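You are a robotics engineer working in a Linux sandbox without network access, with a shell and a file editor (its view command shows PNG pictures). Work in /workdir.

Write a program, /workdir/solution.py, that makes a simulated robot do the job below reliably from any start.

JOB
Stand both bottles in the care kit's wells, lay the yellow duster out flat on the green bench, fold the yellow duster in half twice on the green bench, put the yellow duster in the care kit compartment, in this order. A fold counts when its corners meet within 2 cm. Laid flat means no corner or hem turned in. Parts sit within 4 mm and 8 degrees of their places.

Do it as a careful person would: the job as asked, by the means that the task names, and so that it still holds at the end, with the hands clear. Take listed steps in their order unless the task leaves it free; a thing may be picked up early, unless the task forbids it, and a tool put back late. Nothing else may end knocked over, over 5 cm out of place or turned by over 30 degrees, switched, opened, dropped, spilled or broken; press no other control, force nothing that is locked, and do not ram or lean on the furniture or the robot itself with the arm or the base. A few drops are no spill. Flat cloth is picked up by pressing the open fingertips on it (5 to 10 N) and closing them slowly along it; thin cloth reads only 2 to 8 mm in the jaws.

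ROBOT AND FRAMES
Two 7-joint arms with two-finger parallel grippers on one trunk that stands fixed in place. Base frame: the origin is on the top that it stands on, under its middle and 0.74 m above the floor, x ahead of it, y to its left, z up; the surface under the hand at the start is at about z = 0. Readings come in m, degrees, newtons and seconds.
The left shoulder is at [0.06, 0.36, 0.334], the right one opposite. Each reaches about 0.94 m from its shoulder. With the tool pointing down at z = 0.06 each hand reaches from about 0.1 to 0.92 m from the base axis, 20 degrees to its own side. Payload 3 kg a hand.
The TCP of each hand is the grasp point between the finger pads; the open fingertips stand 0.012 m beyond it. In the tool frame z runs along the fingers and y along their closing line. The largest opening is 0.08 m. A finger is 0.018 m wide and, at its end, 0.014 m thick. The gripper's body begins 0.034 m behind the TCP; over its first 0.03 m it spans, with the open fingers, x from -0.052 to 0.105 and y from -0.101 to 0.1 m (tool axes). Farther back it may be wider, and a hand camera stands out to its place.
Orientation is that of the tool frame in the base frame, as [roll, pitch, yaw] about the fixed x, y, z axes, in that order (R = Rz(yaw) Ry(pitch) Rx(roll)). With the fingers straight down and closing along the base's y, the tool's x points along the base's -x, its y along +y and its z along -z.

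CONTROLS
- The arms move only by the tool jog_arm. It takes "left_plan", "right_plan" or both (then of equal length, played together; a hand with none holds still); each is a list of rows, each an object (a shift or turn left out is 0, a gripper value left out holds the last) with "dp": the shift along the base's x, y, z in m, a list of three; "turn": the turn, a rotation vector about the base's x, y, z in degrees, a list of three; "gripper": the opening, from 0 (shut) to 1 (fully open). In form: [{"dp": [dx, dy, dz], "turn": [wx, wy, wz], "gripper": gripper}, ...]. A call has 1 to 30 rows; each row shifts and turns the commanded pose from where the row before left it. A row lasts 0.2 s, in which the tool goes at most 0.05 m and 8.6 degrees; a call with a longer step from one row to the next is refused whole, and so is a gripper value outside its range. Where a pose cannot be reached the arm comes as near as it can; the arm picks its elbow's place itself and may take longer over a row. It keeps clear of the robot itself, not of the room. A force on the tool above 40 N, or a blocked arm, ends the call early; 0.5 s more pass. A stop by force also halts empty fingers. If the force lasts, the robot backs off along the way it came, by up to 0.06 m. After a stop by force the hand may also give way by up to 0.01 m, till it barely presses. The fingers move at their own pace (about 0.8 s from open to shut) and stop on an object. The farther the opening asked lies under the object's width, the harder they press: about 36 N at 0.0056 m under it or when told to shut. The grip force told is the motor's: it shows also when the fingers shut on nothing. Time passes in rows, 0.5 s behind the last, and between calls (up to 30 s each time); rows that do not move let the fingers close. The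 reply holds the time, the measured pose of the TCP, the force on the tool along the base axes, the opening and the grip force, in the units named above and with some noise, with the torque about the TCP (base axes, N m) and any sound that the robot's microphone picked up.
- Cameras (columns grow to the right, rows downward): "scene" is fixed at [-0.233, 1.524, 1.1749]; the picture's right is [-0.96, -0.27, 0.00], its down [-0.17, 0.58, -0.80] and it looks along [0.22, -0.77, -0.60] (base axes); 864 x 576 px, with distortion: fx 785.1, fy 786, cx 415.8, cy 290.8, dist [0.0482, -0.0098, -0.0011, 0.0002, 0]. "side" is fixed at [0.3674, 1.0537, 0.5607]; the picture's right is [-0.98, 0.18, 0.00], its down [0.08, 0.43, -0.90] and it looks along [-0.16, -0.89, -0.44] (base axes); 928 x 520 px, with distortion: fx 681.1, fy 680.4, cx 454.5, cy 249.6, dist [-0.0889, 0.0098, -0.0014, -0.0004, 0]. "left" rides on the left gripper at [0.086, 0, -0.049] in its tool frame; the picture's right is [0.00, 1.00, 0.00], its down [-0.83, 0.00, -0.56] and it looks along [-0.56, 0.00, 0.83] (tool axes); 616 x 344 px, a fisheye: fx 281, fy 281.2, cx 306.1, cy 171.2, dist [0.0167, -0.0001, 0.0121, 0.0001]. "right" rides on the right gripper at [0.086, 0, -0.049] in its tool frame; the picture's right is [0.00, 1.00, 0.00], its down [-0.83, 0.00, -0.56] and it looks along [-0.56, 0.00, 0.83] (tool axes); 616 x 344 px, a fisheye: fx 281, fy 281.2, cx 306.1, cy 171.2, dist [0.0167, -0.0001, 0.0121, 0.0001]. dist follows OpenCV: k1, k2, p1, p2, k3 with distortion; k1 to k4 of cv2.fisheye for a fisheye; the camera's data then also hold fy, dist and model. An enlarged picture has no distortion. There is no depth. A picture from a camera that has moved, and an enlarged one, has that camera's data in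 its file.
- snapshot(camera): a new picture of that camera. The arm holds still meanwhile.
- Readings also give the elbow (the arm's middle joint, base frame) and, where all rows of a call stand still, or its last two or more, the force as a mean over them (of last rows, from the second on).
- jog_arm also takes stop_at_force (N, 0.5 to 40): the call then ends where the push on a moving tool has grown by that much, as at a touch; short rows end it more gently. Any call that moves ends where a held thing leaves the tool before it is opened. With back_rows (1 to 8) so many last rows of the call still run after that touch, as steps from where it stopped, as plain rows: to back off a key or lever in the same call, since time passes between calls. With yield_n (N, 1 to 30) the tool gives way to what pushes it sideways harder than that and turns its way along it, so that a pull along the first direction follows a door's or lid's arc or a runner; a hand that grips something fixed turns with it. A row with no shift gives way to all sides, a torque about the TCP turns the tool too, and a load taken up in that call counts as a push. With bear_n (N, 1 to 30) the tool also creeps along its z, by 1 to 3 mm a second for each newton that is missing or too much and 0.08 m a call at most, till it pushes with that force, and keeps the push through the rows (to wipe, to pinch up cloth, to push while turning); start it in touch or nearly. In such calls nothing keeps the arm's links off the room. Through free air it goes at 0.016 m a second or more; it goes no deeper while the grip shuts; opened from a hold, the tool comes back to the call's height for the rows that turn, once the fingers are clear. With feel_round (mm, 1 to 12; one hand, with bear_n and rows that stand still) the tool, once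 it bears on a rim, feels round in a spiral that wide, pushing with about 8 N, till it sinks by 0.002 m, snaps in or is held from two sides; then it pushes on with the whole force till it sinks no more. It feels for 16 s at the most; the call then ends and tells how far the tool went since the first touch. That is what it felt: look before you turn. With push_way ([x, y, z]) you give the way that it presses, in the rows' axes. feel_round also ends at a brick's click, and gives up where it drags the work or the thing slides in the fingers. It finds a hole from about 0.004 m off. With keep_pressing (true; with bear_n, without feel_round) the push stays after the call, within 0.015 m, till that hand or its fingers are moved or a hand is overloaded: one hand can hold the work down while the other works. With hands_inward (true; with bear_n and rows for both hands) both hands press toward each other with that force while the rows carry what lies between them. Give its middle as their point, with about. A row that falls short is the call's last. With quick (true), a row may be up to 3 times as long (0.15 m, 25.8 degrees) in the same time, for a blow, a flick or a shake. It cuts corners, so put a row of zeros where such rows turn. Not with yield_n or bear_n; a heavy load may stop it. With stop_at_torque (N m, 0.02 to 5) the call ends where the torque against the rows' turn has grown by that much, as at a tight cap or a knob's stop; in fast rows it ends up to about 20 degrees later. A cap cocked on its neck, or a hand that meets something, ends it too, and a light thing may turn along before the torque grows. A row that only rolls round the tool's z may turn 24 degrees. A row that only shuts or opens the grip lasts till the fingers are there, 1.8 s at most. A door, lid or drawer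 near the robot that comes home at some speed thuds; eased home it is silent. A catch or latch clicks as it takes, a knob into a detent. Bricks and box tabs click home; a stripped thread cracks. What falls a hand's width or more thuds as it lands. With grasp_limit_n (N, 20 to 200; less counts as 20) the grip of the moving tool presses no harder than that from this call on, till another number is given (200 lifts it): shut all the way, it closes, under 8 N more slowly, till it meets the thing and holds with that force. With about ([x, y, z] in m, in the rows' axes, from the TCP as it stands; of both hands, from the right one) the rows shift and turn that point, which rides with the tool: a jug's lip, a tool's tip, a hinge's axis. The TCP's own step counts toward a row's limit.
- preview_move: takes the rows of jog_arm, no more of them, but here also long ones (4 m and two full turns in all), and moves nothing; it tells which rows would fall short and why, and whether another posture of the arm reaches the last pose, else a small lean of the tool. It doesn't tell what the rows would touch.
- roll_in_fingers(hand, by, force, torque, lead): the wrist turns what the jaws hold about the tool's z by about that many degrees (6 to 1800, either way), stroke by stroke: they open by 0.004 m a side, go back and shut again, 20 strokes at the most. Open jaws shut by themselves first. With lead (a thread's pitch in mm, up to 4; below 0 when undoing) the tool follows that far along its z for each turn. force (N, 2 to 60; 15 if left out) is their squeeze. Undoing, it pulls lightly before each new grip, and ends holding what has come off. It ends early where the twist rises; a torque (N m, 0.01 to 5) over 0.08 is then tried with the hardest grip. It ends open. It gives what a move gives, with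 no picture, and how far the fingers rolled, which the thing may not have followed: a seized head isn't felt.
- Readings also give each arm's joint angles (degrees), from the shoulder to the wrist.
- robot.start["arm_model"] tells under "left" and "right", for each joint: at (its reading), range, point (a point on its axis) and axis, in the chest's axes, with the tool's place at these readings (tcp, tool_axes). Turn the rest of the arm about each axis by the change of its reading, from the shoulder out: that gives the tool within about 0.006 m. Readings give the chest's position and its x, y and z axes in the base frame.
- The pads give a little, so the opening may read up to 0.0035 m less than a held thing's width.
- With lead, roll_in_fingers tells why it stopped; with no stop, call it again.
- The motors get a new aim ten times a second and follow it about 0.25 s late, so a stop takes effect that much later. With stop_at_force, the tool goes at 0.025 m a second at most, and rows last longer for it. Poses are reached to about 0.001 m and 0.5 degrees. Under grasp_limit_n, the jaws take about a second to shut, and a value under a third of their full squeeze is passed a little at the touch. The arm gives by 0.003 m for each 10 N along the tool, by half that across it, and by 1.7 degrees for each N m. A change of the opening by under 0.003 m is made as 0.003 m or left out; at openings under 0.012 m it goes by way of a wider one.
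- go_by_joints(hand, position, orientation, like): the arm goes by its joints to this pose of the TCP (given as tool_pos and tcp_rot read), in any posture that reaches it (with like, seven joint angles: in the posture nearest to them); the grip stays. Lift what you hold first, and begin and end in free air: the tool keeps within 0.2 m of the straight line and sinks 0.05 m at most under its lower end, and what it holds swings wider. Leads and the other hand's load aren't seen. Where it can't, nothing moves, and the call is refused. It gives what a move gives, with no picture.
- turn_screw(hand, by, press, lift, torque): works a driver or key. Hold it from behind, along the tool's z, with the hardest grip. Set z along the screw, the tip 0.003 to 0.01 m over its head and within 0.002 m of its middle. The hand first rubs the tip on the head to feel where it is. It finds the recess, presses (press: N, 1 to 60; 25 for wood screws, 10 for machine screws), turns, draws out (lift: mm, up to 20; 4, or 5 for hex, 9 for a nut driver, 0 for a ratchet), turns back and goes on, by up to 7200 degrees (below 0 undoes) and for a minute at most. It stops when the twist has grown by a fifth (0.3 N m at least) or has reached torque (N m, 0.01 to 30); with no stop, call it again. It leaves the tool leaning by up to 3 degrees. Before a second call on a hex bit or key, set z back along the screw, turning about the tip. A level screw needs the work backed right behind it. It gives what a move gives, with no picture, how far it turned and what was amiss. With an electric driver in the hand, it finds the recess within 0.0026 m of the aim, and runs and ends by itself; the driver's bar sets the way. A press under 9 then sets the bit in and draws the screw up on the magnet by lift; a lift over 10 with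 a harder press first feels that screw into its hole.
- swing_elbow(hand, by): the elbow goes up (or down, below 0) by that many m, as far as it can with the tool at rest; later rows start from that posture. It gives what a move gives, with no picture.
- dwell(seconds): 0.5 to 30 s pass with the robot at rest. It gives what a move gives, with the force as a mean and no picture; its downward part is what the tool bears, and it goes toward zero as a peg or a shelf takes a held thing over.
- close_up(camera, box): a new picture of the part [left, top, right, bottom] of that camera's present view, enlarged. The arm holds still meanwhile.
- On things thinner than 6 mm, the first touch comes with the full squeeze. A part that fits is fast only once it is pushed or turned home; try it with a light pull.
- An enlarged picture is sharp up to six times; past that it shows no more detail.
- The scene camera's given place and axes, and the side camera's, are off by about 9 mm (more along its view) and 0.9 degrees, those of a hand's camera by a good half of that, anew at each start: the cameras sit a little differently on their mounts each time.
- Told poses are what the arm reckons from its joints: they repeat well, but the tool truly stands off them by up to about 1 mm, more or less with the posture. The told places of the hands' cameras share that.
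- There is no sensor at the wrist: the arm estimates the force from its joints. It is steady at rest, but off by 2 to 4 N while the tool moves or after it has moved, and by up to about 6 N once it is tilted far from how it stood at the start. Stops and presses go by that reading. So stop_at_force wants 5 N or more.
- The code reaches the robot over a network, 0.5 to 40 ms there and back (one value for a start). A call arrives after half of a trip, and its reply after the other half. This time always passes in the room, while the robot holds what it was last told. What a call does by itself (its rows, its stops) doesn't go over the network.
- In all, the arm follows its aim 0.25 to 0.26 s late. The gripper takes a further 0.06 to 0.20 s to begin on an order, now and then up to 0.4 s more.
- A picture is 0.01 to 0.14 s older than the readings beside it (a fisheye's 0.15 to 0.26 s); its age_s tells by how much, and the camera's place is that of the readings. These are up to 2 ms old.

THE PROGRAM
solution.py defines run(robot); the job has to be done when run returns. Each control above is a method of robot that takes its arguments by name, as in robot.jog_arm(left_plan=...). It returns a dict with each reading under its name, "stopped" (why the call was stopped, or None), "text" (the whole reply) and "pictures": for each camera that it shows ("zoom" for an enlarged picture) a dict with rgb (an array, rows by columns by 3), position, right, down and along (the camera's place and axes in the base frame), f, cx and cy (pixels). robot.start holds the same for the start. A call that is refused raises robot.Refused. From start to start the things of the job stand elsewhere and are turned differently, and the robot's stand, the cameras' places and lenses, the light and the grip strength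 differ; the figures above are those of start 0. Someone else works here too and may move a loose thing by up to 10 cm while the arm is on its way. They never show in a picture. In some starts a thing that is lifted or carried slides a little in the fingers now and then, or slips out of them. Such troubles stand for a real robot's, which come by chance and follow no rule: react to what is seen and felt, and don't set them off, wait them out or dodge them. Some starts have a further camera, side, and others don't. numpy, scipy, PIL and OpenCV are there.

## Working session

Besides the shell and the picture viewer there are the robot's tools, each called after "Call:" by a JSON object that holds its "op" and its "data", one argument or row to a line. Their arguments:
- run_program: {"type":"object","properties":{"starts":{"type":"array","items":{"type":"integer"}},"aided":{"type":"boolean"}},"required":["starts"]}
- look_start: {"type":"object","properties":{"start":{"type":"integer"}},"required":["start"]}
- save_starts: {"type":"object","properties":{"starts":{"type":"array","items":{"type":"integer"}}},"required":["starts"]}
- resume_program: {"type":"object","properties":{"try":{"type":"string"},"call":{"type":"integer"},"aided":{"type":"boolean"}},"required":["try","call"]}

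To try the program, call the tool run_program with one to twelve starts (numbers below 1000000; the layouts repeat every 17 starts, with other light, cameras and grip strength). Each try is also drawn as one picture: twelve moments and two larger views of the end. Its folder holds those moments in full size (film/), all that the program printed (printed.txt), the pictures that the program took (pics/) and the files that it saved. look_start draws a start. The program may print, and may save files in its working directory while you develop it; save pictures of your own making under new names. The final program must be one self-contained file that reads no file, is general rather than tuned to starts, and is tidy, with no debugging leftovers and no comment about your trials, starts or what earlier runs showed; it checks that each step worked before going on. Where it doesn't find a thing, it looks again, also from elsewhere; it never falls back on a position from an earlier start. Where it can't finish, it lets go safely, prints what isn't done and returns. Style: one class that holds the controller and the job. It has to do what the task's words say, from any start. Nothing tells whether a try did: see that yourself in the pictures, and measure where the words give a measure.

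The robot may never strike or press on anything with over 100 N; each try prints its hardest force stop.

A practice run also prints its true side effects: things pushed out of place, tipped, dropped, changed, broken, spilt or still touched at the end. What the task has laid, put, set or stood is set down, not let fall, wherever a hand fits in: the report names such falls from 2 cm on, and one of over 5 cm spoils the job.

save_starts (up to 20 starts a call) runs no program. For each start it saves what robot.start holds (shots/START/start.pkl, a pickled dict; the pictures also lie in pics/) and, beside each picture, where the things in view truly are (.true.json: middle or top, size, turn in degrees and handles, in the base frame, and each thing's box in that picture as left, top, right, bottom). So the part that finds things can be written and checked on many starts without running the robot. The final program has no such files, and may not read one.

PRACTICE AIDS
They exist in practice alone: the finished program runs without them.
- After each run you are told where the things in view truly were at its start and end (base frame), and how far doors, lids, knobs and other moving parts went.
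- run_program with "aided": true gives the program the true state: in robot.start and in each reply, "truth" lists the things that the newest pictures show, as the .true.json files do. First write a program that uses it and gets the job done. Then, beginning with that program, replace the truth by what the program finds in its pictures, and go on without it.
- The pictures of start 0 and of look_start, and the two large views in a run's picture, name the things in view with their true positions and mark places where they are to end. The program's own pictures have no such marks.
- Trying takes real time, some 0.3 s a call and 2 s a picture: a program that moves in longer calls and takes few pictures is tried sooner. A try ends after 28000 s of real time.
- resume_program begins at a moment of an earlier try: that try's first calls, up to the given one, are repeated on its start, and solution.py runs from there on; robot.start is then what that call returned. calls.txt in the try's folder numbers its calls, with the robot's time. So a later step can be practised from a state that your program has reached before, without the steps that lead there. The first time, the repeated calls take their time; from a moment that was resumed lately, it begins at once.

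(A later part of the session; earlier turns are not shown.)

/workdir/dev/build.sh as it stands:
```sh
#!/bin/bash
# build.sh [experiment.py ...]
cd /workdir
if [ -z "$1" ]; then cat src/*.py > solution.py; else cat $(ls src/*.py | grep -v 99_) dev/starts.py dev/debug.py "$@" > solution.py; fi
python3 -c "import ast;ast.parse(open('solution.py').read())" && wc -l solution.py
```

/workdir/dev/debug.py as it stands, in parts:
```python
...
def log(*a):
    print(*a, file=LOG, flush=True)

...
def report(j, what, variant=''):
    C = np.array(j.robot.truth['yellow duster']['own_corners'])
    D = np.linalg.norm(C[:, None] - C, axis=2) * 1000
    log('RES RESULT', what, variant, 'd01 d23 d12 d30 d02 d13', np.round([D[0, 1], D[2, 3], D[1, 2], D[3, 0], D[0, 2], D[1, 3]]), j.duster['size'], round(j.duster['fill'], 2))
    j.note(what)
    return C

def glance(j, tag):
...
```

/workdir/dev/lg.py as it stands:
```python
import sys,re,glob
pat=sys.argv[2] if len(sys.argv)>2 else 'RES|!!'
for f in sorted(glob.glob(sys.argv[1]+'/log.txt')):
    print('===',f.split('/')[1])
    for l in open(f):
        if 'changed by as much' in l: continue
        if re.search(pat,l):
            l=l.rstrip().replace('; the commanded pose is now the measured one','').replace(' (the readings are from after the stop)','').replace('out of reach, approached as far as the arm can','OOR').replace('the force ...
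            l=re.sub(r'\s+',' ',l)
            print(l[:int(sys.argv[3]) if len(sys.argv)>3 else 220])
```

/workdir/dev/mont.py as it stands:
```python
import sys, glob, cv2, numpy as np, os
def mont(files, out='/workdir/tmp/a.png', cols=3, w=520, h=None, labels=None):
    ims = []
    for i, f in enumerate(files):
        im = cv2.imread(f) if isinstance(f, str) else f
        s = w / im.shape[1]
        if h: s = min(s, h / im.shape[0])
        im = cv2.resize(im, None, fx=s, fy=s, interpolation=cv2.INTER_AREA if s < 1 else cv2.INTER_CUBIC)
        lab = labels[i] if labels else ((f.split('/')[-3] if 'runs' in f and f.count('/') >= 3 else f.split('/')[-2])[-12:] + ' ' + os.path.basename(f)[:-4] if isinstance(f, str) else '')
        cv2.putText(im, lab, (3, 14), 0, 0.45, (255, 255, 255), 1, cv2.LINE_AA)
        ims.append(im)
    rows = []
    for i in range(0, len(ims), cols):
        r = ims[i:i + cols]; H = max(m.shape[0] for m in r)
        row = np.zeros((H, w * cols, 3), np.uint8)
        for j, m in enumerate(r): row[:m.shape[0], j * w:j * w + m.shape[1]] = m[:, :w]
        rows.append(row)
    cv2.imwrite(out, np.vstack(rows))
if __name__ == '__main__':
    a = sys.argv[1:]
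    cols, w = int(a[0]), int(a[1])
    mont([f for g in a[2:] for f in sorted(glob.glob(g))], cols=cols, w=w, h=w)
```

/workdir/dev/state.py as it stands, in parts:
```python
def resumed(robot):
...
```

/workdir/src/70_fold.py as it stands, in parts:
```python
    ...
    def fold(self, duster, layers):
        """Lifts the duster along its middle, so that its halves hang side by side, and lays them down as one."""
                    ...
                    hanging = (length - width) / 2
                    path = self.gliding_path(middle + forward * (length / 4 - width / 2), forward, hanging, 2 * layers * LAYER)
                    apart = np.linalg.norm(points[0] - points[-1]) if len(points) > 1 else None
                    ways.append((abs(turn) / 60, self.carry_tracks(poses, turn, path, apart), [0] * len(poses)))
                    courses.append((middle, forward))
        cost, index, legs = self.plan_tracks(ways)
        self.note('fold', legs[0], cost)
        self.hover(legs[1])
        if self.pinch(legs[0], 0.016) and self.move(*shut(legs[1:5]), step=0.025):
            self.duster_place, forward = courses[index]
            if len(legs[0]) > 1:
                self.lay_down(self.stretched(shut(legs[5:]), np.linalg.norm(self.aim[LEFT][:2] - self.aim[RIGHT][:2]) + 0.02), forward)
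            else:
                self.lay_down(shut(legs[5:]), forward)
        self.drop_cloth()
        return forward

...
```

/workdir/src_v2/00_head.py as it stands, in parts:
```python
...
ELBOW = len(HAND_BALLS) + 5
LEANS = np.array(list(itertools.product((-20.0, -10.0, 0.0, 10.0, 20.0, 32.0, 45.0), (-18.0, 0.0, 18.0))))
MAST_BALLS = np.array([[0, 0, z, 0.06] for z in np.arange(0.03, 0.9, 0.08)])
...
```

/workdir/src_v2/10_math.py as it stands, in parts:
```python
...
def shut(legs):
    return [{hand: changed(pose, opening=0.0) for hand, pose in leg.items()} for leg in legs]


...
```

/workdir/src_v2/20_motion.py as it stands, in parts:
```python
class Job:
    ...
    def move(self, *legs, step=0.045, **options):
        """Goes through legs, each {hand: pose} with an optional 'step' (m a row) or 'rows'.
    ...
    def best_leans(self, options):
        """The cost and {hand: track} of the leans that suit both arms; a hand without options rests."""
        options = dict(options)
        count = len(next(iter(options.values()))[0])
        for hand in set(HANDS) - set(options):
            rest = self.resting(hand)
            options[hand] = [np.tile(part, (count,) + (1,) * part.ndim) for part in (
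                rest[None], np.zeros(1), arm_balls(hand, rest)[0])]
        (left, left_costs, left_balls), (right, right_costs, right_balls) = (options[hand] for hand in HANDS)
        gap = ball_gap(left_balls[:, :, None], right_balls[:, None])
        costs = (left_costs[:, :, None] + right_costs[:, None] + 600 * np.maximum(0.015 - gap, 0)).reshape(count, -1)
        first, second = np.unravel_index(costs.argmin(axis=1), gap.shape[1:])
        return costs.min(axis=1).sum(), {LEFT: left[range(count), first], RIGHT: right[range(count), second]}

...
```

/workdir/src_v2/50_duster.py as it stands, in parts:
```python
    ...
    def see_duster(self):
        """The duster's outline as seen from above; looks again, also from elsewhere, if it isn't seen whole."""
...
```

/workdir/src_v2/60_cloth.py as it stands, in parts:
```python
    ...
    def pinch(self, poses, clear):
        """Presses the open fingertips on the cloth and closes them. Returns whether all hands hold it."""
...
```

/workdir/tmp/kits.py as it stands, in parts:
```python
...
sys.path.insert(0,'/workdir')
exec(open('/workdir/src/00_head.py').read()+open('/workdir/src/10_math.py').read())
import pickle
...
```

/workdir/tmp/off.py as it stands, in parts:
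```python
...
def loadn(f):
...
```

```bash
cd /workdir; python3 dev/lg.py 'runs/020_start*' 'RES (pinch|after)|!!|touch' 260;  python3 dev/mont.py 5 384 'runs/020_start13/g*.jpg'
```

```text
=== 020_start13
touch {'right': np.float64(0.002), 'left': np.float64(0.0021)}
RES pinchtest 0.044 0.003 0 0 [[-0.1, -0.3, 1.1], [0.6, -1.8, 6.4]] [0.0025, 0.0023] None dy [-18. -19. 19. 18.] dx [-1. -1. -3. 4.]
RES after [ 0.551 0.216 0.24 0.217 0.237 -0.092 0.542 -0.096]
touch {'right': np.float64(0.0019), 'left': np.float64(0.0023)}
RES pinchtest 0.044 0.003 1 0 [[-0.6, -1.2, 0.0], [-0.6, -4.0, 3.1]] [0.0023, 0.0023] None dy [-16. -16. 12. 20.] dx [3. 0. 1. 7.]
RES after [ 0.554 0.215 0.239 0.216 0.241 -0.094 0.543 -0.099]
touch {'right': np.float64(0.002), 'left': np.float64(0.0022)}
RES pinchtest 0.044 0.0015 1 0 [[-0.9, -0.6, 0.8], [0.6, -2.0, 4.0]] [0.0023, 0.0023] None dy [-18. -14. 13. 19.] dx [ 3. 0. -4. 6.]
RES after [ 0.554 0.214 0.243 0.219 0.234 -0.09 0.54 -0.101]
touch {'right': np.float64(0.0018), 'left': np.float64(0.0023)}
RES pinchtest 0.044 0.005 1 0 [[0.4, 0.0, 1.4], [1.1, -3.3, 3.2]] [0.0023, 0.0023] None dy [-19. -17. 12. 20.] dx [ 4. -2. 1. 7.]
RES after [ 0.555 0.214 0.242 0.219 0.236 -0.089 0.539 -0.101]
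touch {'right': np.float64(0.0018), 'left': np.float64(0.0024)}
RES pinchtest 0.036 0.003 1 0 [[0.7, -0.6, 0.8], [0.3, -1.5, 3.8]] [0.0, 0.0016] None dy [-17. 0. -1. 16.] dx [10. 6. 4. 13.]
RES after [ 0.558 0.211 0.246 0.219 0.238 -0.091 0.544 -0.099]
touch {'right': np.float64(0.002), 'left': np.float64(0.0027)}
RES pinchtest 0.06 0.003 1 0 [[0.3, -0.3, 1.2], [2.1, -2.0, 4.2]] [0.0023, 0.0025] None dy [-27. -18. 9. 26.] dx [ 7. 1. 4. 13.]
RES after [ 0.562 0.205 0.249 0.215 0.241 -0.094 0.546 -0.103]
touch {'right': np.float64(0.0016), 'left': np.float64(0.0024)}
RES pinchtest 0.044 0.003 1 0.015 [[-0.1, -0.6, -0.2], [0.4, -0.9, 2.8]] [0.0021, 0.0021] None dy [-12. -12. 13. 21.] dx [ 1. -2. 0. 7.]
RES after [ 0.563 0.21 0.25 0.221 0.235 -0.089 0.546 -0.104]
touch {'right': np.float64(0.0019), 'left': np.float64(0.0021)}
RES pinchtest 0.044 0.003 0 0.015 [[1.7, -0.8, -0.2], [0.4, -2.8, 5.6]] [0.0, 0.0023] None dy [-42. 4. 0. 24.] dx [16. 16. 11. 11.]
RES after [ 0.576 0.172 0.266 0.225 0.244 -0.087 0.557 -0.082]
touch {'right': np.float64(0.002), 'left': np.float64(0.0024)}
RES pinchtest 0.044 0.003 2 0 [[-0.2, 0.2, -0.9], [-0.5, -2.0, 5.1]] [0.0002, 0.0025] None dy [ 2. -1. 3. 0.] dx [5. 4. 2. 1.]
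RES after [ 0.58 0.176 0.269 0.224 0.245 -0.086 0.547 -0.105]
```

View /workdir/tmp/a.png

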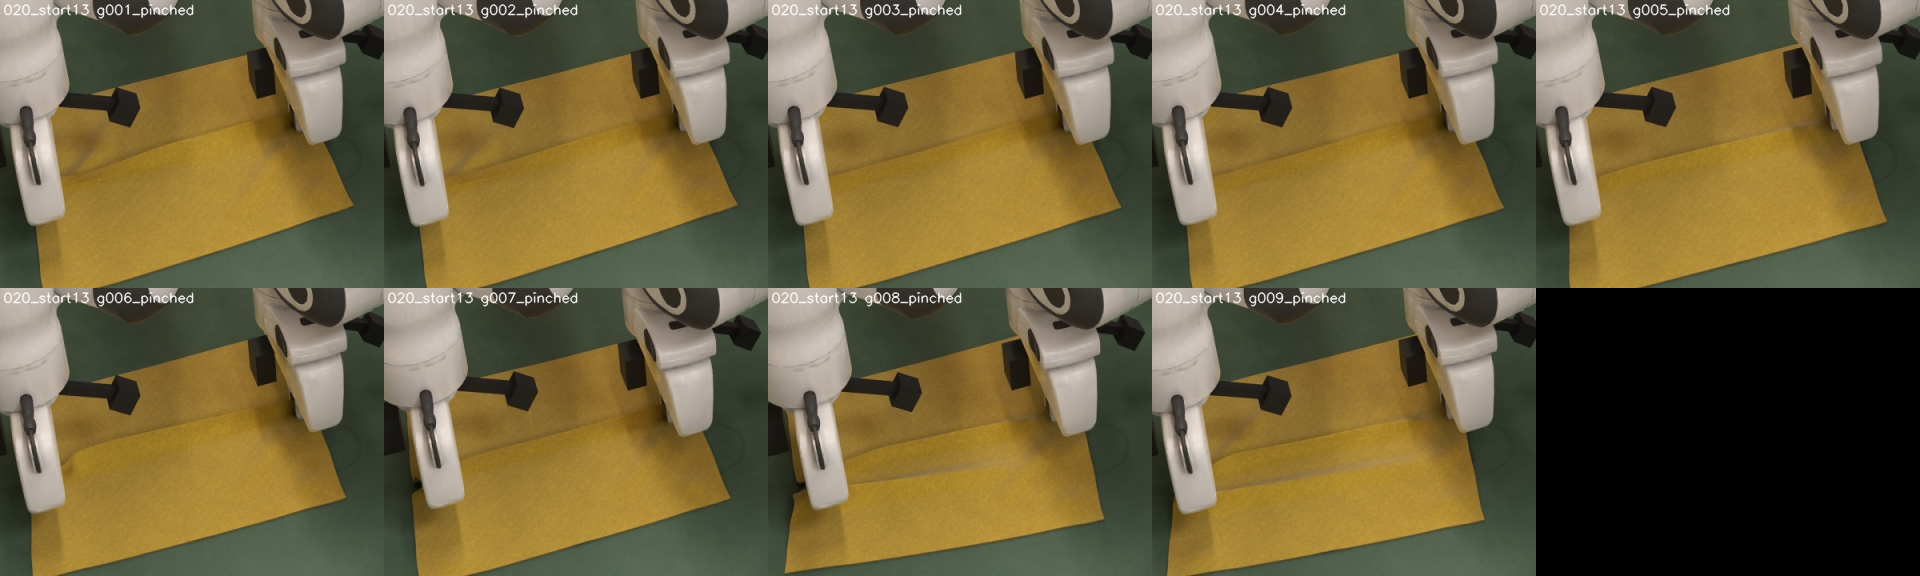

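```bash
cd /workdir; python3 - <<'E'
s=open('src/70_fold.py').read()
s=s.replace("""        if self.pinch(legs[0], 0.016) and self.move(*shut(legs[1:5]), step=0.025):
""","""        if self.pinch(legs[0], 0.016) and self.glance('pinched') is None and self.move(*shut(legs[1:3]), step=self.V['lift']) and self.glance('lifted') is None and self.move(*shut(legs[3:5]), step=0.025):
            self.glance('up')
""")
open('src/70_fold.py','w').write(s)
E
cat > dev/e_study.py <<'E'

def run(robot):
    import os
    j = resumed(robot); j.peeking = True; j.peek = lambda *a: None
    log('RES cwd', os.getcwd(), time.time(), robot.start['clock'])
    j.V = V = dict(w=(0.044, 0.056, 0.056), bias=(0.002, 0.004), inset=(0.018, 0.024, 0.008), hands=(2, 2), lift=0.012)
    d = j.see_duster()
    j.fold(d, 1); d = j.see_duster(); report(j, 'F1')
    f = j.fold(d, 2); d = j.see_duster(); report(j, 'F2')
    log('RES end', time.time())
E
dev/build.sh dev/state.py dev/e_study.py; grep -h 'note.*FLAT' runs/017_start*/log.txt; grep -l 'note.*FLAT' runs/01*_start*/log.txt
```

```text
1452 solution.py
RES note 13 FLAT 0 1.057 0.97 call 276 rt 1472
RES note 13 FLAT 0 1.101 1.0 call 230 rt 1229
RES note 5 FLAT 0 1.087 0.98 call 112 rt 621
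RES note 7 FLAT 0 1.107 1.0 call 134 rt 745
runs/013_start14/log.txt
runs/017_start11/log.txt
runs/017_start16/log.txt
runs/017_start6/log.txt
runs/017_start8/log.txt
```

Call:
{"op": "resume_program", "data": {
  "try": "013_start13",
  "call": 176,
  "aided": true
}}

```text
start 13: the program crashed; ended at 385 s after 44 calls; force stops 2, the hardest at 40 N; side effects: ck cloth is still touched; picture: runs/021_start13/film.png
truly, at the start (base frame, m): wooden care kit middle [0.302, -0.543, 0.015], turned -167.0 degrees; white polish bottle middle [0.425, -0.246, 0.057], turned 151.0 degrees; yellow oil bottle middle [0.258, -0.317, 0.049], turned -66.0 degrees; yellow duster middle [0.426, 0.201, 0.023], its own corners [[0.376, 0.192, 0.001], [0.466, 0.11, 0.001], [0.397, 0.157, 0.022], [0.382, 0.324, 0.001]], 18% lying open; green bench top [0.338, -0.09, 0.0], turned 90.0 degrees; care kit compartment top [0.333, -0.536, 0.005], turned -167.0 degrees; hand brush middle [0.67, -0.11, 0.039], turned -86.0 degrees; small enamel tin middle [0.675, 0.3, 0.036], turned -120.0 degrees; wood stain tin middle [0.66, 0.41, 0.059], turned -80.0 degrees
truly, at the end (base frame, m): wooden care kit middle [0.304, -0.544, 0.015], turned -167.0 degrees; white polish bottle middle [0.217, -0.612, 0.062], turned 151.0 degrees; yellow oil bottle middle [0.196, -0.52, 0.054], turned -76.0 degrees; yellow duster middle [0.571, 0.046, 0.129], its own corners [[0.592, 0.006, 0.043], [0.577, -0.027, 0.039], [0.564, -0.058, 0.084], [0.591, -0.003, 0.057]], 9% lying open; green bench top [0.338, -0.09, 0.0], turned 90.0 degrees; care kit compartment top [0.335, -0.537, 0.005], turned -167.0 degrees; hand brush middle [0.67, -0.11, 0.039], turned -86.0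 degrees; small enamel tin middle [0.675, 0.3, 0.036], turned -120.0 degrees; wood stain tin middle [0.66, 0.41, 0.059], turned -80.0 degrees
Traceback (most recent call last):
  File "solution.py", line 1451, in run
    f = j.fold(d, 2); d = j.see_duster(); report(j, 'F2')
  File "solution.py", line 1290, in fold
    self.glance('up')
    ~~~~~~~~~~~^^^^^^
  File "solution.py", line 1427, in glance
    v = j.robot.close_up(camera=cam, box=[int(p[0] - r), int(p[1] - 0.75 * r), int(p[0] + r), int(p[1] + 0.75 * r)])['pictures']['zoom']
        ~~~~~~~~~~~~~~~~^^^^^^^^^^^^^^^^^^^^^^^^^^^^^^^^^^^^^^^^^^^^^^^^^^^^^^^^^^^^^^^^^^^^^^^^^^^^^^^^^^^^^^^^^^^^
  File "solution.py", line 1357, in call
    s = f(**kw); self.n += 1
Refused: -35 is not a number from 0 to 864
```

Call:
{"op": "resume_program", "data": {
  "try": "013_start13",
  "call": 176,
  "aided": true
}}

```text
start 13: the program crashed; ended at 378 s after 38 calls; force stops 0; side effects: ck cloth is still touched; picture: runs/022_start13/film.png
truly, at the start (base frame, m): wooden care kit middle [0.302, -0.543, 0.015], turned -167.0 degrees; white polish bottle middle [0.425, -0.246, 0.057], turned 151.0 degrees; yellow oil bottle middle [0.258, -0.317, 0.049], turned -66.0 degrees; yellow duster middle [0.426, 0.201, 0.023], its own corners [[0.376, 0.192, 0.001], [0.466, 0.11, 0.001], [0.397, 0.157, 0.022], [0.382, 0.324, 0.001]], 18% lying open; green bench top [0.338, -0.09, 0.0], turned 90.0 degrees; care kit compartment top [0.333, -0.536, 0.005], turned -167.0 degrees; hand brush middle [0.67, -0.11, 0.039], turned -86.0 degrees; small enamel tin middle [0.675, 0.3, 0.036], turned -120.0 degrees; wood stain tin middle [0.66, 0.41, 0.059], turned -80.0 degrees
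truly, at the end (base frame, m): wooden care kit middle [0.304, -0.544, 0.015], turned -167.0 degrees; white polish bottle middle [0.217, -0.612, 0.062], turned 151.0 degrees; yellow oil bottle middle [0.196, -0.52, 0.054], turned -76.0 degrees; yellow duster middle [0.568, 0.042, 0.118], its own corners [[0.577, -0.019, 0.036], [0.562, -0.028, 0.036], [0.555, -0.036, 0.042], [0.578, -0.031, 0.058]], 7% lying open; green bench top [0.338, -0.09, 0.0], turned 90.0 degrees; care kit compartment top [0.335, -0.537, 0.005], turned -167.0 degrees; hand brush middle [0.67, -0.11, 0.039], turned -86.0 degrees; small enamel tin middle [0.675, 0.3, 0.036], turned -120.0 degrees; wood stain tin middle [0.66, 0.41, 0.059], turned -80.0 degrees
Traceback (most recent call last):
  File "solution.py", line 1451, in run
    f = j.fold(d, 2); d = j.see_duster(); report(j, 'F2')
  File "solution.py", line 1290, in fold
    self.glance('up')
    ~~~~~~~~~~~^^^^^^
  File "solution.py", line 1427, in glance
    v = j.robot.close_up(camera=cam, box=[int(p[0] - r), int(p[1] - 0.75 * r), int(p[0] + r), int(p[1] + 0.75 * r)])['pictures']['zoom']
        ~~~~~~~~~~~~~~~~^^^^^^^^^^^^^^^^^^^^^^^^^^^^^^^^^^^^^^^^^^^^^^^^^^^^^^^^^^^^^^^^^^^^^^^^^^^^^^^^^^^^^^^^^^^^
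  File "solution.py", line 1357, in call
    s = f(**kw); self.n += 1
Refused: -34 is not a number from 0 to 864
```

```bash
cd /workdir; python3 dev/lg.py 'runs/02[12]_start*' 'RES|!!' 240;  python3 dev/mont.py 6 320 'runs/021_start13/g*.jpg' 'runs/021_start13/n03.jpg' 'runs/022_start13/g*.jpg' 'runs/022_start13/n03.jpg'
```

```text
=== 021_start13
RES cwd /workdir/runs/021_start13 1798214224.4963362 317.1
RES note 1 fold 0.3 1.101 1.0 call 2 rt 4
 !! row 1 (left hand): F> 40 N [] q=[50.7, 19.8, 1.2, 159.1, -20.8, 1.2, 72.6] [38.3, 43.5, 2.8, 105.4, -3.7, 31.1, 43.8]
RES pinch 0 {'right': (0.0028, 15.5, ([ 0.54 , 0.058, -0.162, 0. , 0.044])), 'left': (0.0023, 44.9, ([ 0.255, 0.059, -0.162, 0. , 0.044]))}
RES glance 1 pinched [[0.555, 0.2, 0.001], [0.238, 0.2, 0.001], [0.236, -0.077, 0.003], [0.548, -0.078, 0.001]] [0.0023, 0.0028] [([0.255, 0.059, 0.013]), ([0.54 , 0.058, 0.013])]
RES glance 2 lifted [[0.556, 0.03, 0.001], [0.238, 0.032, 0.001], [0.237, -0.028, 0.001], [0.552, -0.031, 0.001]] [0.0023, 0.0025] [([ 0.256, -0.002, 0.14 ]), ([ 0.541, -0.002, 0.14 ])]
RES glance 3 up [[0.555, -0.128, 0.043], [0.244, -0.135, 0.047], [0.247, -0.15, 0.05], [0.548, -0.131, 0.045]] [0.0023, 0.0025] [([ 0.258, -0.124, 0.2 ]), ([ 0.542, -0.124, 0.2 ])]
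RES stretch 0.285 0.29 [3.4, -1.3, 0.3] [-2.9, -3.4, 0.0]
RES glance 4 hanging [[0.555, -0.119, 0.043], [0.249, -0.112, 0.046], [0.25, -0.124, 0.047], [0.549, -0.124, 0.044]] [0.0023, 0.0025] [([ 0.253, -0.123, 0.199]), ([ 0.547, -0.124, 0.198])]
RES glance 5 touching [[0.557, -0.094, 0.001], [0.241, -0.098, 0.001], [0.239, -0.102, 0.001], [0.55, -0.1, 0.001]] [0.0023, 0.0025] [([ 0.255, -0.084, 0.144]), ([ 0.545, -0.084, 0.144])]
RES glance 6 laid [[0.558, -0.039, 0.001], [0.241, -0.04, 0.001], [0.24, -0.043, 0.004], [0.553, -0.044, 0.001]] [0.0023, 0.0028] [([0.255, 0.098, 0.021]), ([0.545, 0.098, 0.021])]
RES glance 7 opened [[0.559, -0.038, 0.001], [0.242, -0.039, 0.001], [0.241, -0.042, 0.004], [0.555, -0.043, 0.001]] [0.0561, 0.0559] [([0.255, 0.138, 0.024]), ([0.545, 0.138, 0.024])]
RES RESULT F1 d01 d23 d12 d30 d02 d13 [317. 314. 4. 6. 318. 313.] [0.162 0.324] 0.97
RES note 2 F1 0 0.565 0.53 call 27 rt 101
RES note 3 fold 4.5 0.565 0.53 call 27 rt 102
 !! row 2 (left hand): the arm was blocked (arm near the other arm) [] q=[-17.8, 14.5, 55.7, 154.1, 36.6, 7.0, -90.6] [39.1, 13.1, 6.1, 145.0, 21.3, 15.8, -65.6]
 !! row 16 (left hand): the arm was blocked (arm near the other arm) [] q=[-6.3, 33.1, 41.1, 150.1, 29.4, -7.1, -91.8] [33.3, 26.0, 11.9, 142.2, 21.0, 5.6, -67.5]
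RES pinch 0 {'left': (0.0037, 45.1, ([ 0.402, 0.09 , -89.992, -20. , 0.056])), 'right': (0.0, 34.3, ([ 0.402, -0.024, 90.008, -10. , 0.056]))}
 !! row 3 (left hand): F> 40 N [] q=[-5.7, 33.1, 40.8, 150.1, 29.5, -7.4, -91.1] [33.5, 25.7, 12.3, 143.1, 21.3, 4.9, -66.9]
RES pinch 1 {'right': (0.0046, 45.3, ([ 0.396, -0.024, 90.008, -10. , 0.068]))}
RES glance 8 pinched [[0.538, -0.023, 0.001], [0.277, -0.048, 0.001], [0.293, -0.058, 0.005], [0.514, -0.032, 0.001]] [0.0037, 0.0046] [([0.402, 0.09 , 0.014]), ([ 0.396, -0.024, 0.013])]
RES glance 9 lifted [[0.498, 0.001, 0.001], [0.423, -0.037, 0.001], [0.455, -0.058, 0.024], [0.481, -0.009, 0.001]] [0.0037, 0.0046] [([0.456, 0.092, 0.137]), ([ 0.456, -0.022, 0.137])]
=== 022_start13
RES cwd /workdir/runs/022_start13 1798214472.9231813 317.1
RES note 1 fold 0.3 1.101 1.0 call 2 rt 4
RES pinch 0 {'right': (0.0023, 45.1, ([ 0.539, 0.057, -0.454, 0. , 0.044])), 'left': (0.0025, 18.6, ([ 0.255, 0.06 , -0.454, 0. , 0.044]))}
RES glance 1 pinched [[0.556, 0.199, 0.001], [0.239, 0.202, 0.001], [0.238, -0.078, 0.003], [0.549, -0.078, 0.001]] [0.0025, 0.0023] [([0.255, 0.06 , 0.012]), ([0.539, 0.057, 0.012])]
RES glance 2 lifted [[0.554, 0.027, 0.001], [0.237, 0.025, 0.001], [0.235, -0.023, 0.001], [0.55, -0.033, 0.001]] [0.0025, 0.0023] [([ 0.256, -0.001, 0.14 ]), ([ 0.54 , -0.003, 0.14 ])]
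RES glance 3 up [[0.554, -0.125, 0.043], [0.256, -0.127, 0.047], [0.249, -0.141, 0.05], [0.546, -0.128, 0.045]] [0.0025, 0.0023] [([ 0.258, -0.125, 0.2 ]), ([ 0.542, -0.125, 0.2 ])]
RES stretch 0.284 0.29 [4.4, -1.3, 0.7] [-2.4, -0.5, 0.4]
RES glance 4 hanging [[0.555, -0.121, 0.043], [0.256, -0.119, 0.046], [0.244, -0.13, 0.049], [0.549, -0.125, 0.045]] [0.0025, 0.0023] [([ 0.253, -0.124, 0.201]), ([ 0.547, -0.125, 0.199])]
RES glance 5 touching [[0.557, -0.098, 0.001], [0.241, -0.094, 0.001], [0.24, -0.102, 0.001], [0.55, -0.101, 0.001]] [0.0025, 0.0023] [([ 0.255, -0.085, 0.145]), ([ 0.545, -0.085, 0.145])]
RES glance 6 laid [[0.558, -0.039, 0.001], [0.241, -0.041, 0.001], [0.24, -0.044, 0.005], [0.554, -0.044, 0.001]] [0.0025, 0.0023] [([0.255, 0.098, 0.021]), ([0.545, 0.098, 0.021])]
RES glance 7 opened [[0.56, -0.038, 0.001], [0.242, -0.039, 0.001], [0.241, -0.042, 0.005], [0.556, -0.043, 0.001]] [0.0559, 0.0557] [([0.255, 0.138, 0.024]), ([0.545, 0.138, 0.024])]
RES RESULT F1 d01 d23 d12 d30 d02 d13 [318. 315. 5. 6. 319. 314.] [0.161 0.323] 0.97
RES note 2 F1 0 0.562 0.52 call 26 rt 107
RES note 3 fold 4.5 0.562 0.52 call 26 rt 108
RES pinch 0 {'left': (0.0074, 8.8, ([ 0.404, 0.09 , -90.207, -20. , 0.056])), 'right': (0.0108, 40.3, ([ 0.403, -0.024, 89.793, -10. , 0.056]))}
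RES glance 8 pinched [[0.541, -0.034, 0.001], [0.264, -0.037, 0.001], [0.263, -0.04, 0.005], [0.535, -0.037, 0.003]] [0.0074, 0.0108] [([0.404, 0.09 , 0.014]), ([ 0.403, -0.024, 0.013])]
RES glance 9 lifted [[0.486, -0.033, 0.001], [0.423, -0.041, 0.001], [0.422, -0.044, 0.003], [0.472, -0.036, 0.001]] [0.0032, 0.0108] [([0.457, 0.092, 0.137]), ([ 0.456, -0.022, 0.137])]
```

View /workdir/tmp/a.png

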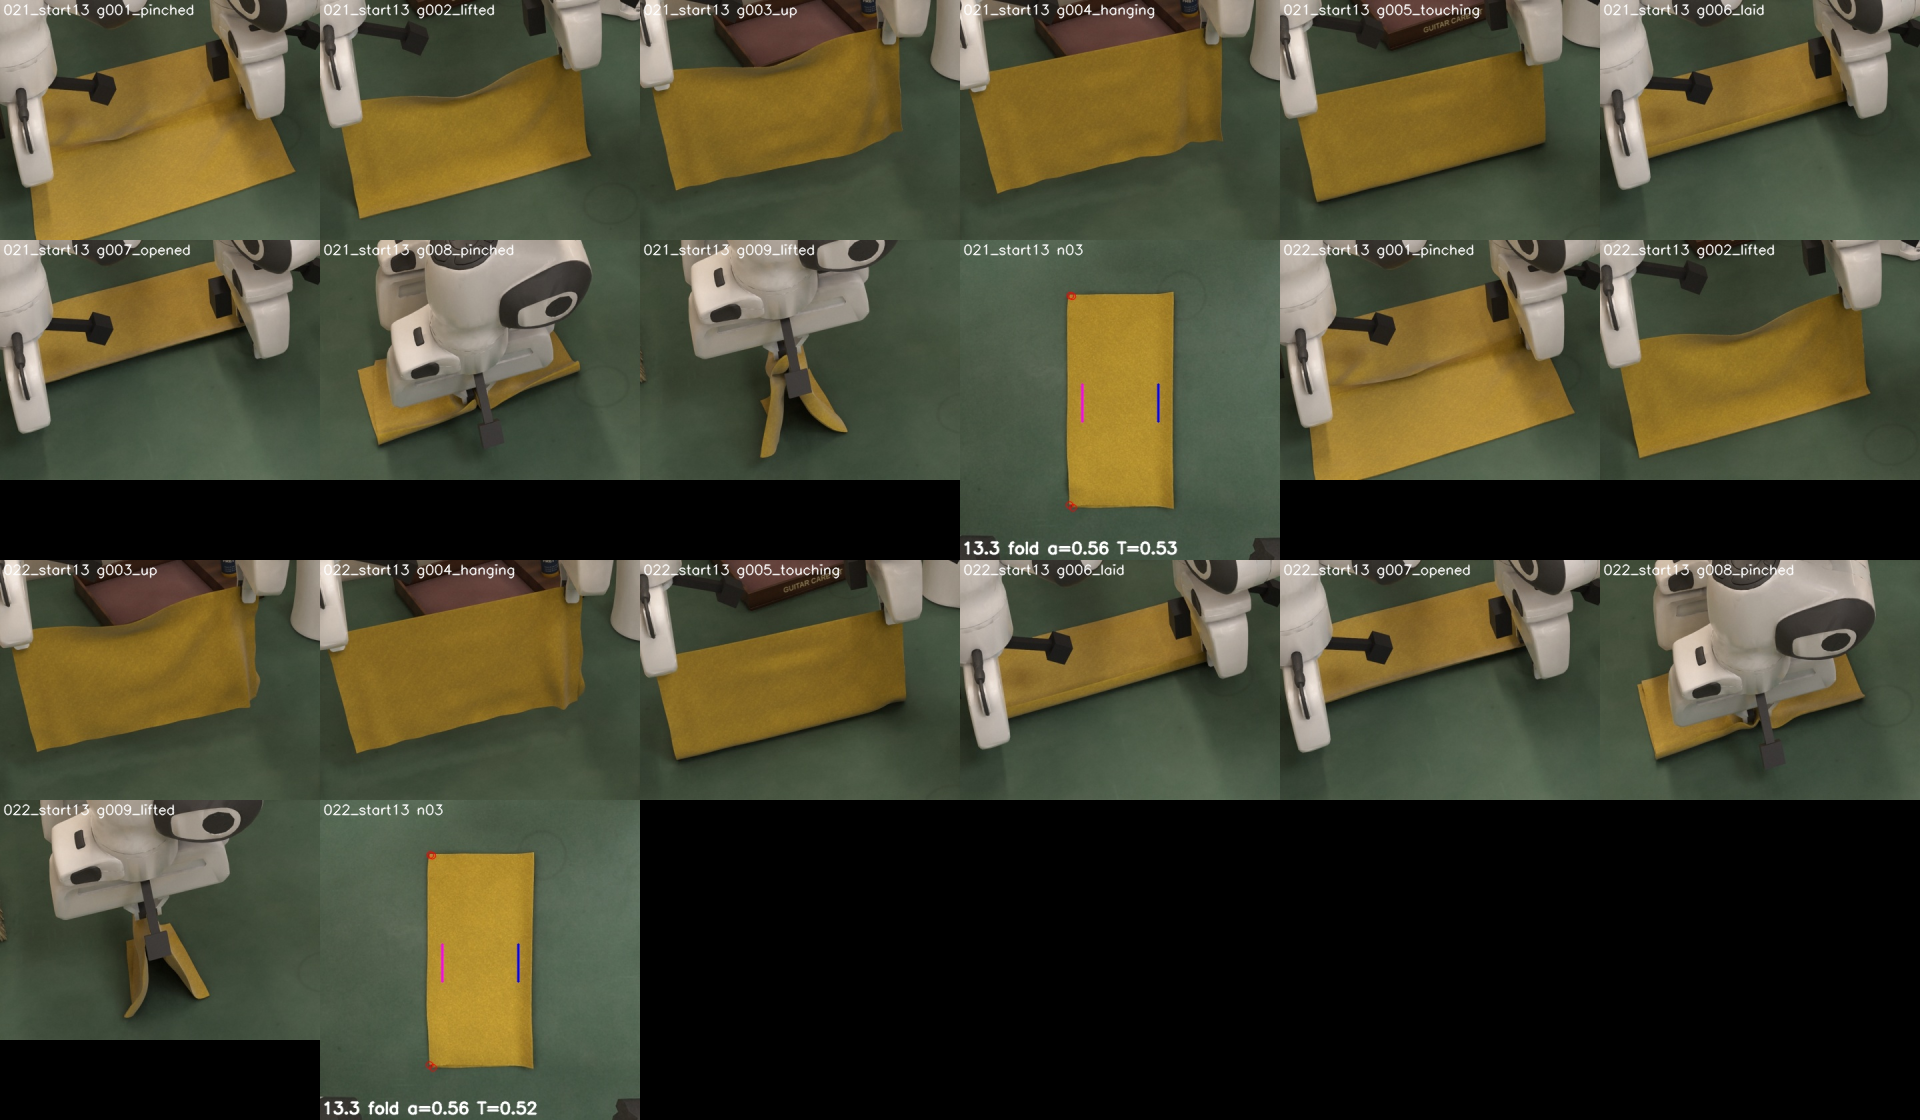

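```bash
cd /workdir; head -3 runs/022_start13/calls.txt | cut -c1-150; wc -l runs/022_start13/calls.txt; tail -16 runs/022_start13/calls.txt | cut -c1-120; grep -n '#2[5-9]\|#3' runs/022_start13/log.txt | cut -c1-200
```

```text
1 2.5 s jog_arm
2 2.5 s close_up
3 2.6 s close_up
213 runs/022_start13/calls.txt
198 347.3 s close_up
199 348.7 s jog_arm
200 350.4 s jog_arm
201 354.0 s jog_arm
202 354.0 s close_up
203 360.0 s jog_arm
204 362.1 s swing_elbow
205 363.1 s jog_arm
206 365.0 s jog_arm
207 366.7 s jog_arm
208 367.4 s jog_arm
209 373.2 s jog_arm
210 373.2 s close_up
211 376.5 s jog_arm
212 376.5 s close_up
213 378.5 s jog_arm
6:  #3 jog_arm rt=7 t=322.4 | l14 [0.2542, 0.06, 0.1015] F=[0.4, 0.7, 0.5] o=0.0439 g=0.0 | r14 [0.539, 0.0566, 0.099] F=[-0.4, -2.8, 0.4] o=0.0439 g=0.0
46:  #25 jog_arm rt=105 t=354.0 | l15 [0.4388, 0.039, 0.3789] F=[-0.9, 3.2, 0.0] o=0.0798 g=0.1 | r15 [0.4997, -0.3704, 0.3013] F=[-2.2, -1.4, 1.7] o=0.0798 g=0.0
47:  #26 close_up rt=107 t=None
51:  #27 jog_arm rt=114 t=360.0 | l16 [0.4022, 0.0887, 0.1004] F=[-0.2, 0.2, 0.5] o=0.0559 g=0.0 | r16 [0.4035, -0.0238, 0.1018] F=[-0.8, -1.8, -0.3] o=0.0557 g=0.0
52:  #28 swing_elbow rt=116 t=362.1
54:  #29 jog_arm rt=117 t=363.1 | l2 [0.4028, 0.0879, 0.0307] F=[-0.7, -0.1, -0.5] o=0.0559 g=0.1 | r2 [0.4041, -0.0246, 0.0308] F=[0.7, -1.3, -0.2] o=0.0557 g=0.0
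55:  #30 jog_arm rt=121 t=365.0 | l6 [0.4024, 0.0878, 0.0169] F=[-1.4, 0.5, 1.4] o=0.0559 g=0.0
57:  #31 jog_arm rt=126 t=366.7 | r6 [0.4041, -0.0245, 0.0161] F=[0.0, -2.0, 4.3] o=0.0557 g=0.0
59:  #32 jog_arm rt=130 t=367.4 | l1 [0.403, 0.089, 0.0162] F=[-2.6, -1.3, 8.1] o=0.0559 g=0.3 | r1 [0.4041, -0.0245, 0.0162] F=[0.1, -1.6, 4.0] o=0.0557 g=0.1
60:  #33 jog_arm rt=151 t=373.2 | l2 [0.4037, 0.0889, 0.0163] F=[-0.6, -0.8, 8.3] o=0.0074 g=8.8 | r2 [0.4036, -0.0242, 0.0162] F=[1.2, -1.1, 4.9] o=0.0108 g=40.3
62:  #34 close_up rt=154 t=None
65:  #35 jog_arm rt=171 t=376.5 | l14 [0.4563, 0.0926, 0.1376] F=[-1.1, -1.3, 0.5] o=0.0032 g=44.9 | r14 [0.457, -0.0224, 0.1392] F=[-1.8, 0.0, 0.7] o=0.0108 g=40.3
66:  #36 close_up rt=173 t=None
69:  #37 jog_arm rt=183 t=378.5 | l7 [0.5641, 0.0968, 0.1956] F=[-0.3, 0.5, 0.8] o=0.0032 g=45.0 | r7 [0.5659, -0.0174, 0.1974] F=[0.5, -0.4, 1.1] o=0.0108 g=40.7
```

```bash
cd /workdir; python3 dev/mkstate.py runs/022_start13/n02.pkl; python3 - <<'E'
s=open('dev/debug.py').read()
s=s.replace("""        v = j.robot.close_up(camera=cam""","""        p = np.clip(p, r + 1, np.array(c['rgb'].shape[1::-1]) - r - 1)
        v = j.robot.close_up(camera=cam""")
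open('dev/debug.py','w').write(s)
s=open('src/00_head.py').read()
s=s.replace("(-20.0, -10.0, 0.0, 10.0, 20.0, 32.0, 45.0)","(-30.0, -20.0, -10.0, 0.0, 10.0, 20.0, 32.0, 45.0)")
open('src/00_head.py','w').write(s)
s=open('src/20_motion.py').read()
s=s.replace("600 * np.maximum(0.015 - gap, 0))","600 * np.maximum(0.015 - gap, 0)\n                 + 100 * np.maximum(0.04 - gap, 0))")
open('src/20_motion.py','w').write(s)
E
cat > dev/e_study.py <<'E'

def run(robot):
    j = resumed(robot); j.peeking = True; j.peek = lambda *a: None
    j.V = V = dict(w=(0.044, 0.056, 0.056), bias=(0.001, 0.004), inset=(0.018, 0.019, 0.008), hands=(2, 2), lift=0.012)
    d = j.see_duster()
    f = j.fold(d, 2); d = j.see_duster(); report(j, 'F2')
E
dev/build.sh dev/state.py dev/e_study.py; cat > tmp/off3.py <<'E'
from off import *
j,d,_=loadn('/workdir/runs/022_start13/n02.pkl')
j.V=dict(w=(0.044, 0.056, 0.056), bias=(0.001, 0.004), inset=(0.018, 0.019, 0.008), hands=(2, 2), lift=0.012)
print(j.fold(d,2))
E
cd tmp && python3 off3.py && grep 'RES\|jog' log.txt | cut -c1-220
```

```text
call 26 3436
1450 solution.py
[-1.  0.]
RES note 1 fold 5.9 0.562 0.52 call 0 rt 1
  #1 jog_arm rt=1 t=3.3000000000000003 | l14 [0.4036, 0.0945, 0.1] F=[0.0, 0.0, 0.0] o=0.055999999999999994 g=0.2 | r14 [0.4032, -0.0289, 0.1] F=[0.0, 0.0, 0.0] o=0.055999999999999994 g=0.0
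  #2 jog_arm rt=1 t=4.2 | l2 [0.4036, 0.0945, 0.0297] F=[0.0, 0.0, 0.0] o=0.055999999999999994 g=0.2 | r2 [0.4032, -0.0289, 0.029] F=[0.0, 0.0, 0.0] o=0.055999999999999994 g=0.0
  #3 jog_arm rt=1 t=5.9 | l6 [0.4036, 0.0945, 0.014] F=[0.0, 0.0, 0.0] o=0.055999999999999994 g=0.2
  #4 jog_arm rt=1 t=7.6000000000000005 | r6 [0.4032, -0.0289, 0.0133] F=[0.0, 0.0, 0.0] o=0.055999999999999994 g=0.0
  #5 jog_arm rt=1 t=8.3 | l1 [0.4036, 0.0945, 0.014] F=[0.0, 0.0, 0.0] o=0.055999999999999994 g=0.2 | r1 [0.4032, -0.0289, 0.0133] F=[0.0, 0.0, 0.0] o=0.055999999999999994 g=0.0
  #6 jog_arm rt=1 t=9.200000000000001 | l2 [0.4036, 0.0945, 0.014] F=[0.0, 0.0, 0.0] o=0.002 g=0.2 | r2 [0.4032, -0.0289, 0.0133] F=[0.0, 0.0, 0.0] o=0.002 g=0.0
RES pinch 0 {'left': (0.002, 0.2, array([  0.404,   0.095, -90.207, -20.   ,   0.056])), 'right': (0.002, 0.0, array([  0.403,  -0.029,  89.793, -10.   ,   0.056]))}
  #7 jog_arm rt=1 t=12.500000000000002 | l14 [0.4566, 0.0969, 0.137] F=[0.0, 0.0, 0.0] o=0.002 g=0.2 | r14 [0.4564, -0.0265, 0.1369] F=[0.0, 0.0, 0.0] o=0.002 g=0.0
  #8 jog_arm rt=1 t=14.400000000000002 | l7 [0.5642, 0.1017, 0.1957] F=[0.0, 0.0, 0.0] o=0.002 g=0.2 | r7 [0.5643, -0.0217, 0.1956] F=[0.0, 0.0, 0.0] o=0.002 g=0.0
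  #9 jog_arm rt=1 t=15.700000000000003 | l4 [0.5642, 0.1117, 0.1957] F=[0.0, 0.0, 0.0] o=0.002 g=0.2 | r4 [0.5643, -0.0317, 0.1956] F=[0.0, 0.0, 0.0] o=0.002 g=0.0
RES stretch 0.123 0.139 [0.0, 0.0, 0.0] [0.0, 0.0, 0.0]
  #10 jog_arm rt=1 t=17.400000000000002 | l6 [0.5242, 0.1097, 0.1449] F=[0.0, 0.0, 0.0] o=0.002 g=0.2 | r6 [0.5243, -0.0297, 0.1448] F=[0.0, 0.0, 0.0] o=0.002 g=0.0
  #11 jog_arm rt=1 t=20.700000000000003 | l14 [0.3471, 0.1097, 0.0252] F=[0.0, 0.0, 0.0] o=0.002 g=0.2 | r14 [0.3472, -0.0297, 0.0251] F=[0.0, 0.0, 0.0] o=0.002 g=0.0
  #12 jog_arm rt=1 t=22.6 | l7 [0.3071, 0.1097, 0.0282] F=[0.0, 0.0, 0.0] o=0.055999999999999994 g=0.2 | r7 [0.3072, -0.0297, 0.0281] F=[0.0, 0.0, 0.0] o=0.055999999999999994 g=0.0
  #13 jog_arm rt=1 t=23.3 | l1 [0.3071, 0.1097, 0.024] F=[0.0, 0.0, 0.0] o=0.055999999999999994 g=0.2 | r1 [0.3072, -0.0297, 0.0239] F=[0.0, 0.0, 0.0] o=0.055999999999999994 g=0.0
  #14 jog_arm rt=1 t=24.400000000000002 | l3 [0.3071, 0.1097, 0.1] F=[0.0, 0.0, 0.0] o=0.04 g=0.2 | r3 [0.3072, -0.0297, 0.0999] F=[0.0, 0.0, 0.0] o=0.04 g=0.0
```

Call:
{"op": "resume_program", "data": {
  "try": "022_start13",
  "call": 202,
  "aided": true
}}

```text
start 13: the program ran to its end; ended at 395 s after 27 calls; force stops 0; side effects: none; picture: runs/023_start13/film.png
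truly, at the start (base frame, m): wooden care kit middle [0.302, -0.543, 0.015], turned -167.0 degrees; white polish bottle middle [0.425, -0.246, 0.057], turned 151.0 degrees; yellow oil bottle middle [0.258, -0.317, 0.049], turned -66.0 degrees; yellow duster middle [0.426, 0.201, 0.023], its own corners [[0.376, 0.192, 0.001], [0.466, 0.11, 0.001], [0.397, 0.157, 0.022], [0.382, 0.324, 0.001]], 18% lying open; green bench top [0.338, -0.09, 0.0], turned 90.0 degrees; care kit compartment top [0.333, -0.536, 0.005], turned -167.0 degrees; hand brush middle [0.67, -0.11, 0.039], turned -86.0 degrees; small enamel tin middle [0.675, 0.3, 0.036], turned -120.0 degrees; wood stain tin middle [0.66, 0.41, 0.059], turned -80.0 degrees
truly, at the end (base frame, m): wooden care kit middle [0.304, -0.544, 0.015], turned -167.0 degrees; white polish bottle middle [0.217, -0.612, 0.062], turned 151.0 degrees; yellow oil bottle middle [0.196, -0.52, 0.054], turned -76.0 degrees; yellow duster middle [0.418, 0.065, 0.01], its own corners [[0.512, 0.094, 0.001], [0.49, 0.048, 0.002], [0.481, -0.031, 0.001], [0.475, -0.034, 0.003]], 30% lying open; green bench top [0.338, -0.09, 0.0], turned 90.0 degrees; care kit compartment top [0.335, -0.537, 0.005], turned -167.0 degrees; hand brush middle [0.67, -0.11, 0.039], turned -86.0 degrees
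```

```bash
cd /workdir; python3 dev/lg.py 'runs/023_start*' 'RES|!!' 240;  python3 dev/mont.py 5 384 'runs/023_start13/g*.jpg' 'runs/023_start13/n0*.jpg'
```

```text
=== 023_start13
RES note 1 fold 5.7 0.569 0.52 call 2 rt 5
RES pinch 0 {'left': (0.0055, 6.8, ([ 0.404, 0.096, -90.202, -20. , 0.056])), 'right': (0.0106, 45.0, ([ 0.403, -0.029, 89.798, -10. , 0.056]))}
RES glance 1 pinched [[0.539, -0.042, 0.001], [0.265, -0.042, 0.001], [0.264, -0.045, 0.005], [0.534, -0.046, 0.001]] [0.0055, 0.0106] [([0.404, 0.096, 0.014]), ([ 0.403, -0.029, 0.013])]
RES glance 2 lifted [[0.47, -0.041, 0.001], [0.41, -0.032, 0.001], [0.407, -0.036, 0.003], [0.457, -0.044, 0.004]] [0.0055, 0.0106] [([0.457, 0.098, 0.137]), ([ 0.456, -0.027, 0.137])]
RES glance 3 up [[0.591, 0.078, 0.001], [0.569, 0.058, 0.001], [0.559, -0.034, 0.043], [0.564, -0.027, 0.058]] [0.0055, 0.0106] [([0.564, 0.102, 0.196]), ([ 0.564, -0.022, 0.196])]
RES stretch 0.125 0.123 [0.0, -2.0, 1.0] [-0.1, -0.4, -0.9]
RES glance 4 hanging [[0.575, 0.089, 0.001], [0.549, 0.062, 0.001], [0.548, -0.028, 0.044], [0.556, -0.025, 0.058]] [0.0055, 0.0106] [([0.562, 0.103, 0.198]), ([ 0.565, -0.024, 0.197])]
RES glance 5 touching [[0.569, 0.09, 0.001], [0.521, 0.045, 0.001], [0.523, -0.032, 0.001], [0.524, -0.024, 0.006]] [0.0055, 0.0106] [([0.524, 0.101, 0.145]), ([ 0.524, -0.021, 0.145])]
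RES glance 6 laid [[0.511, 0.093, 0.001], [0.491, 0.05, 0.004], [0.482, -0.031, 0.001], [0.476, -0.033, 0.003]] [0.0057, 0.0106] [([0.347, 0.101, 0.025]), ([ 0.347, -0.021, 0.025])]
RES glance 7 opened [[0.512, 0.094, 0.001], [0.49, 0.049, 0.003], [0.481, -0.031, 0.001], [0.475, -0.034, 0.003]] [0.0564, 0.0566] [([0.307, 0.101, 0.028]), ([ 0.307, -0.021, 0.028])]
RES RESULT F2 d01 d23 d12 d30 d02 d13 [ 51. 7. 80. 133. 129. 83.] [0.189 0.192] 0.79
RES note 2 F2 0 0.318 0.3 call 27 rt 140
```

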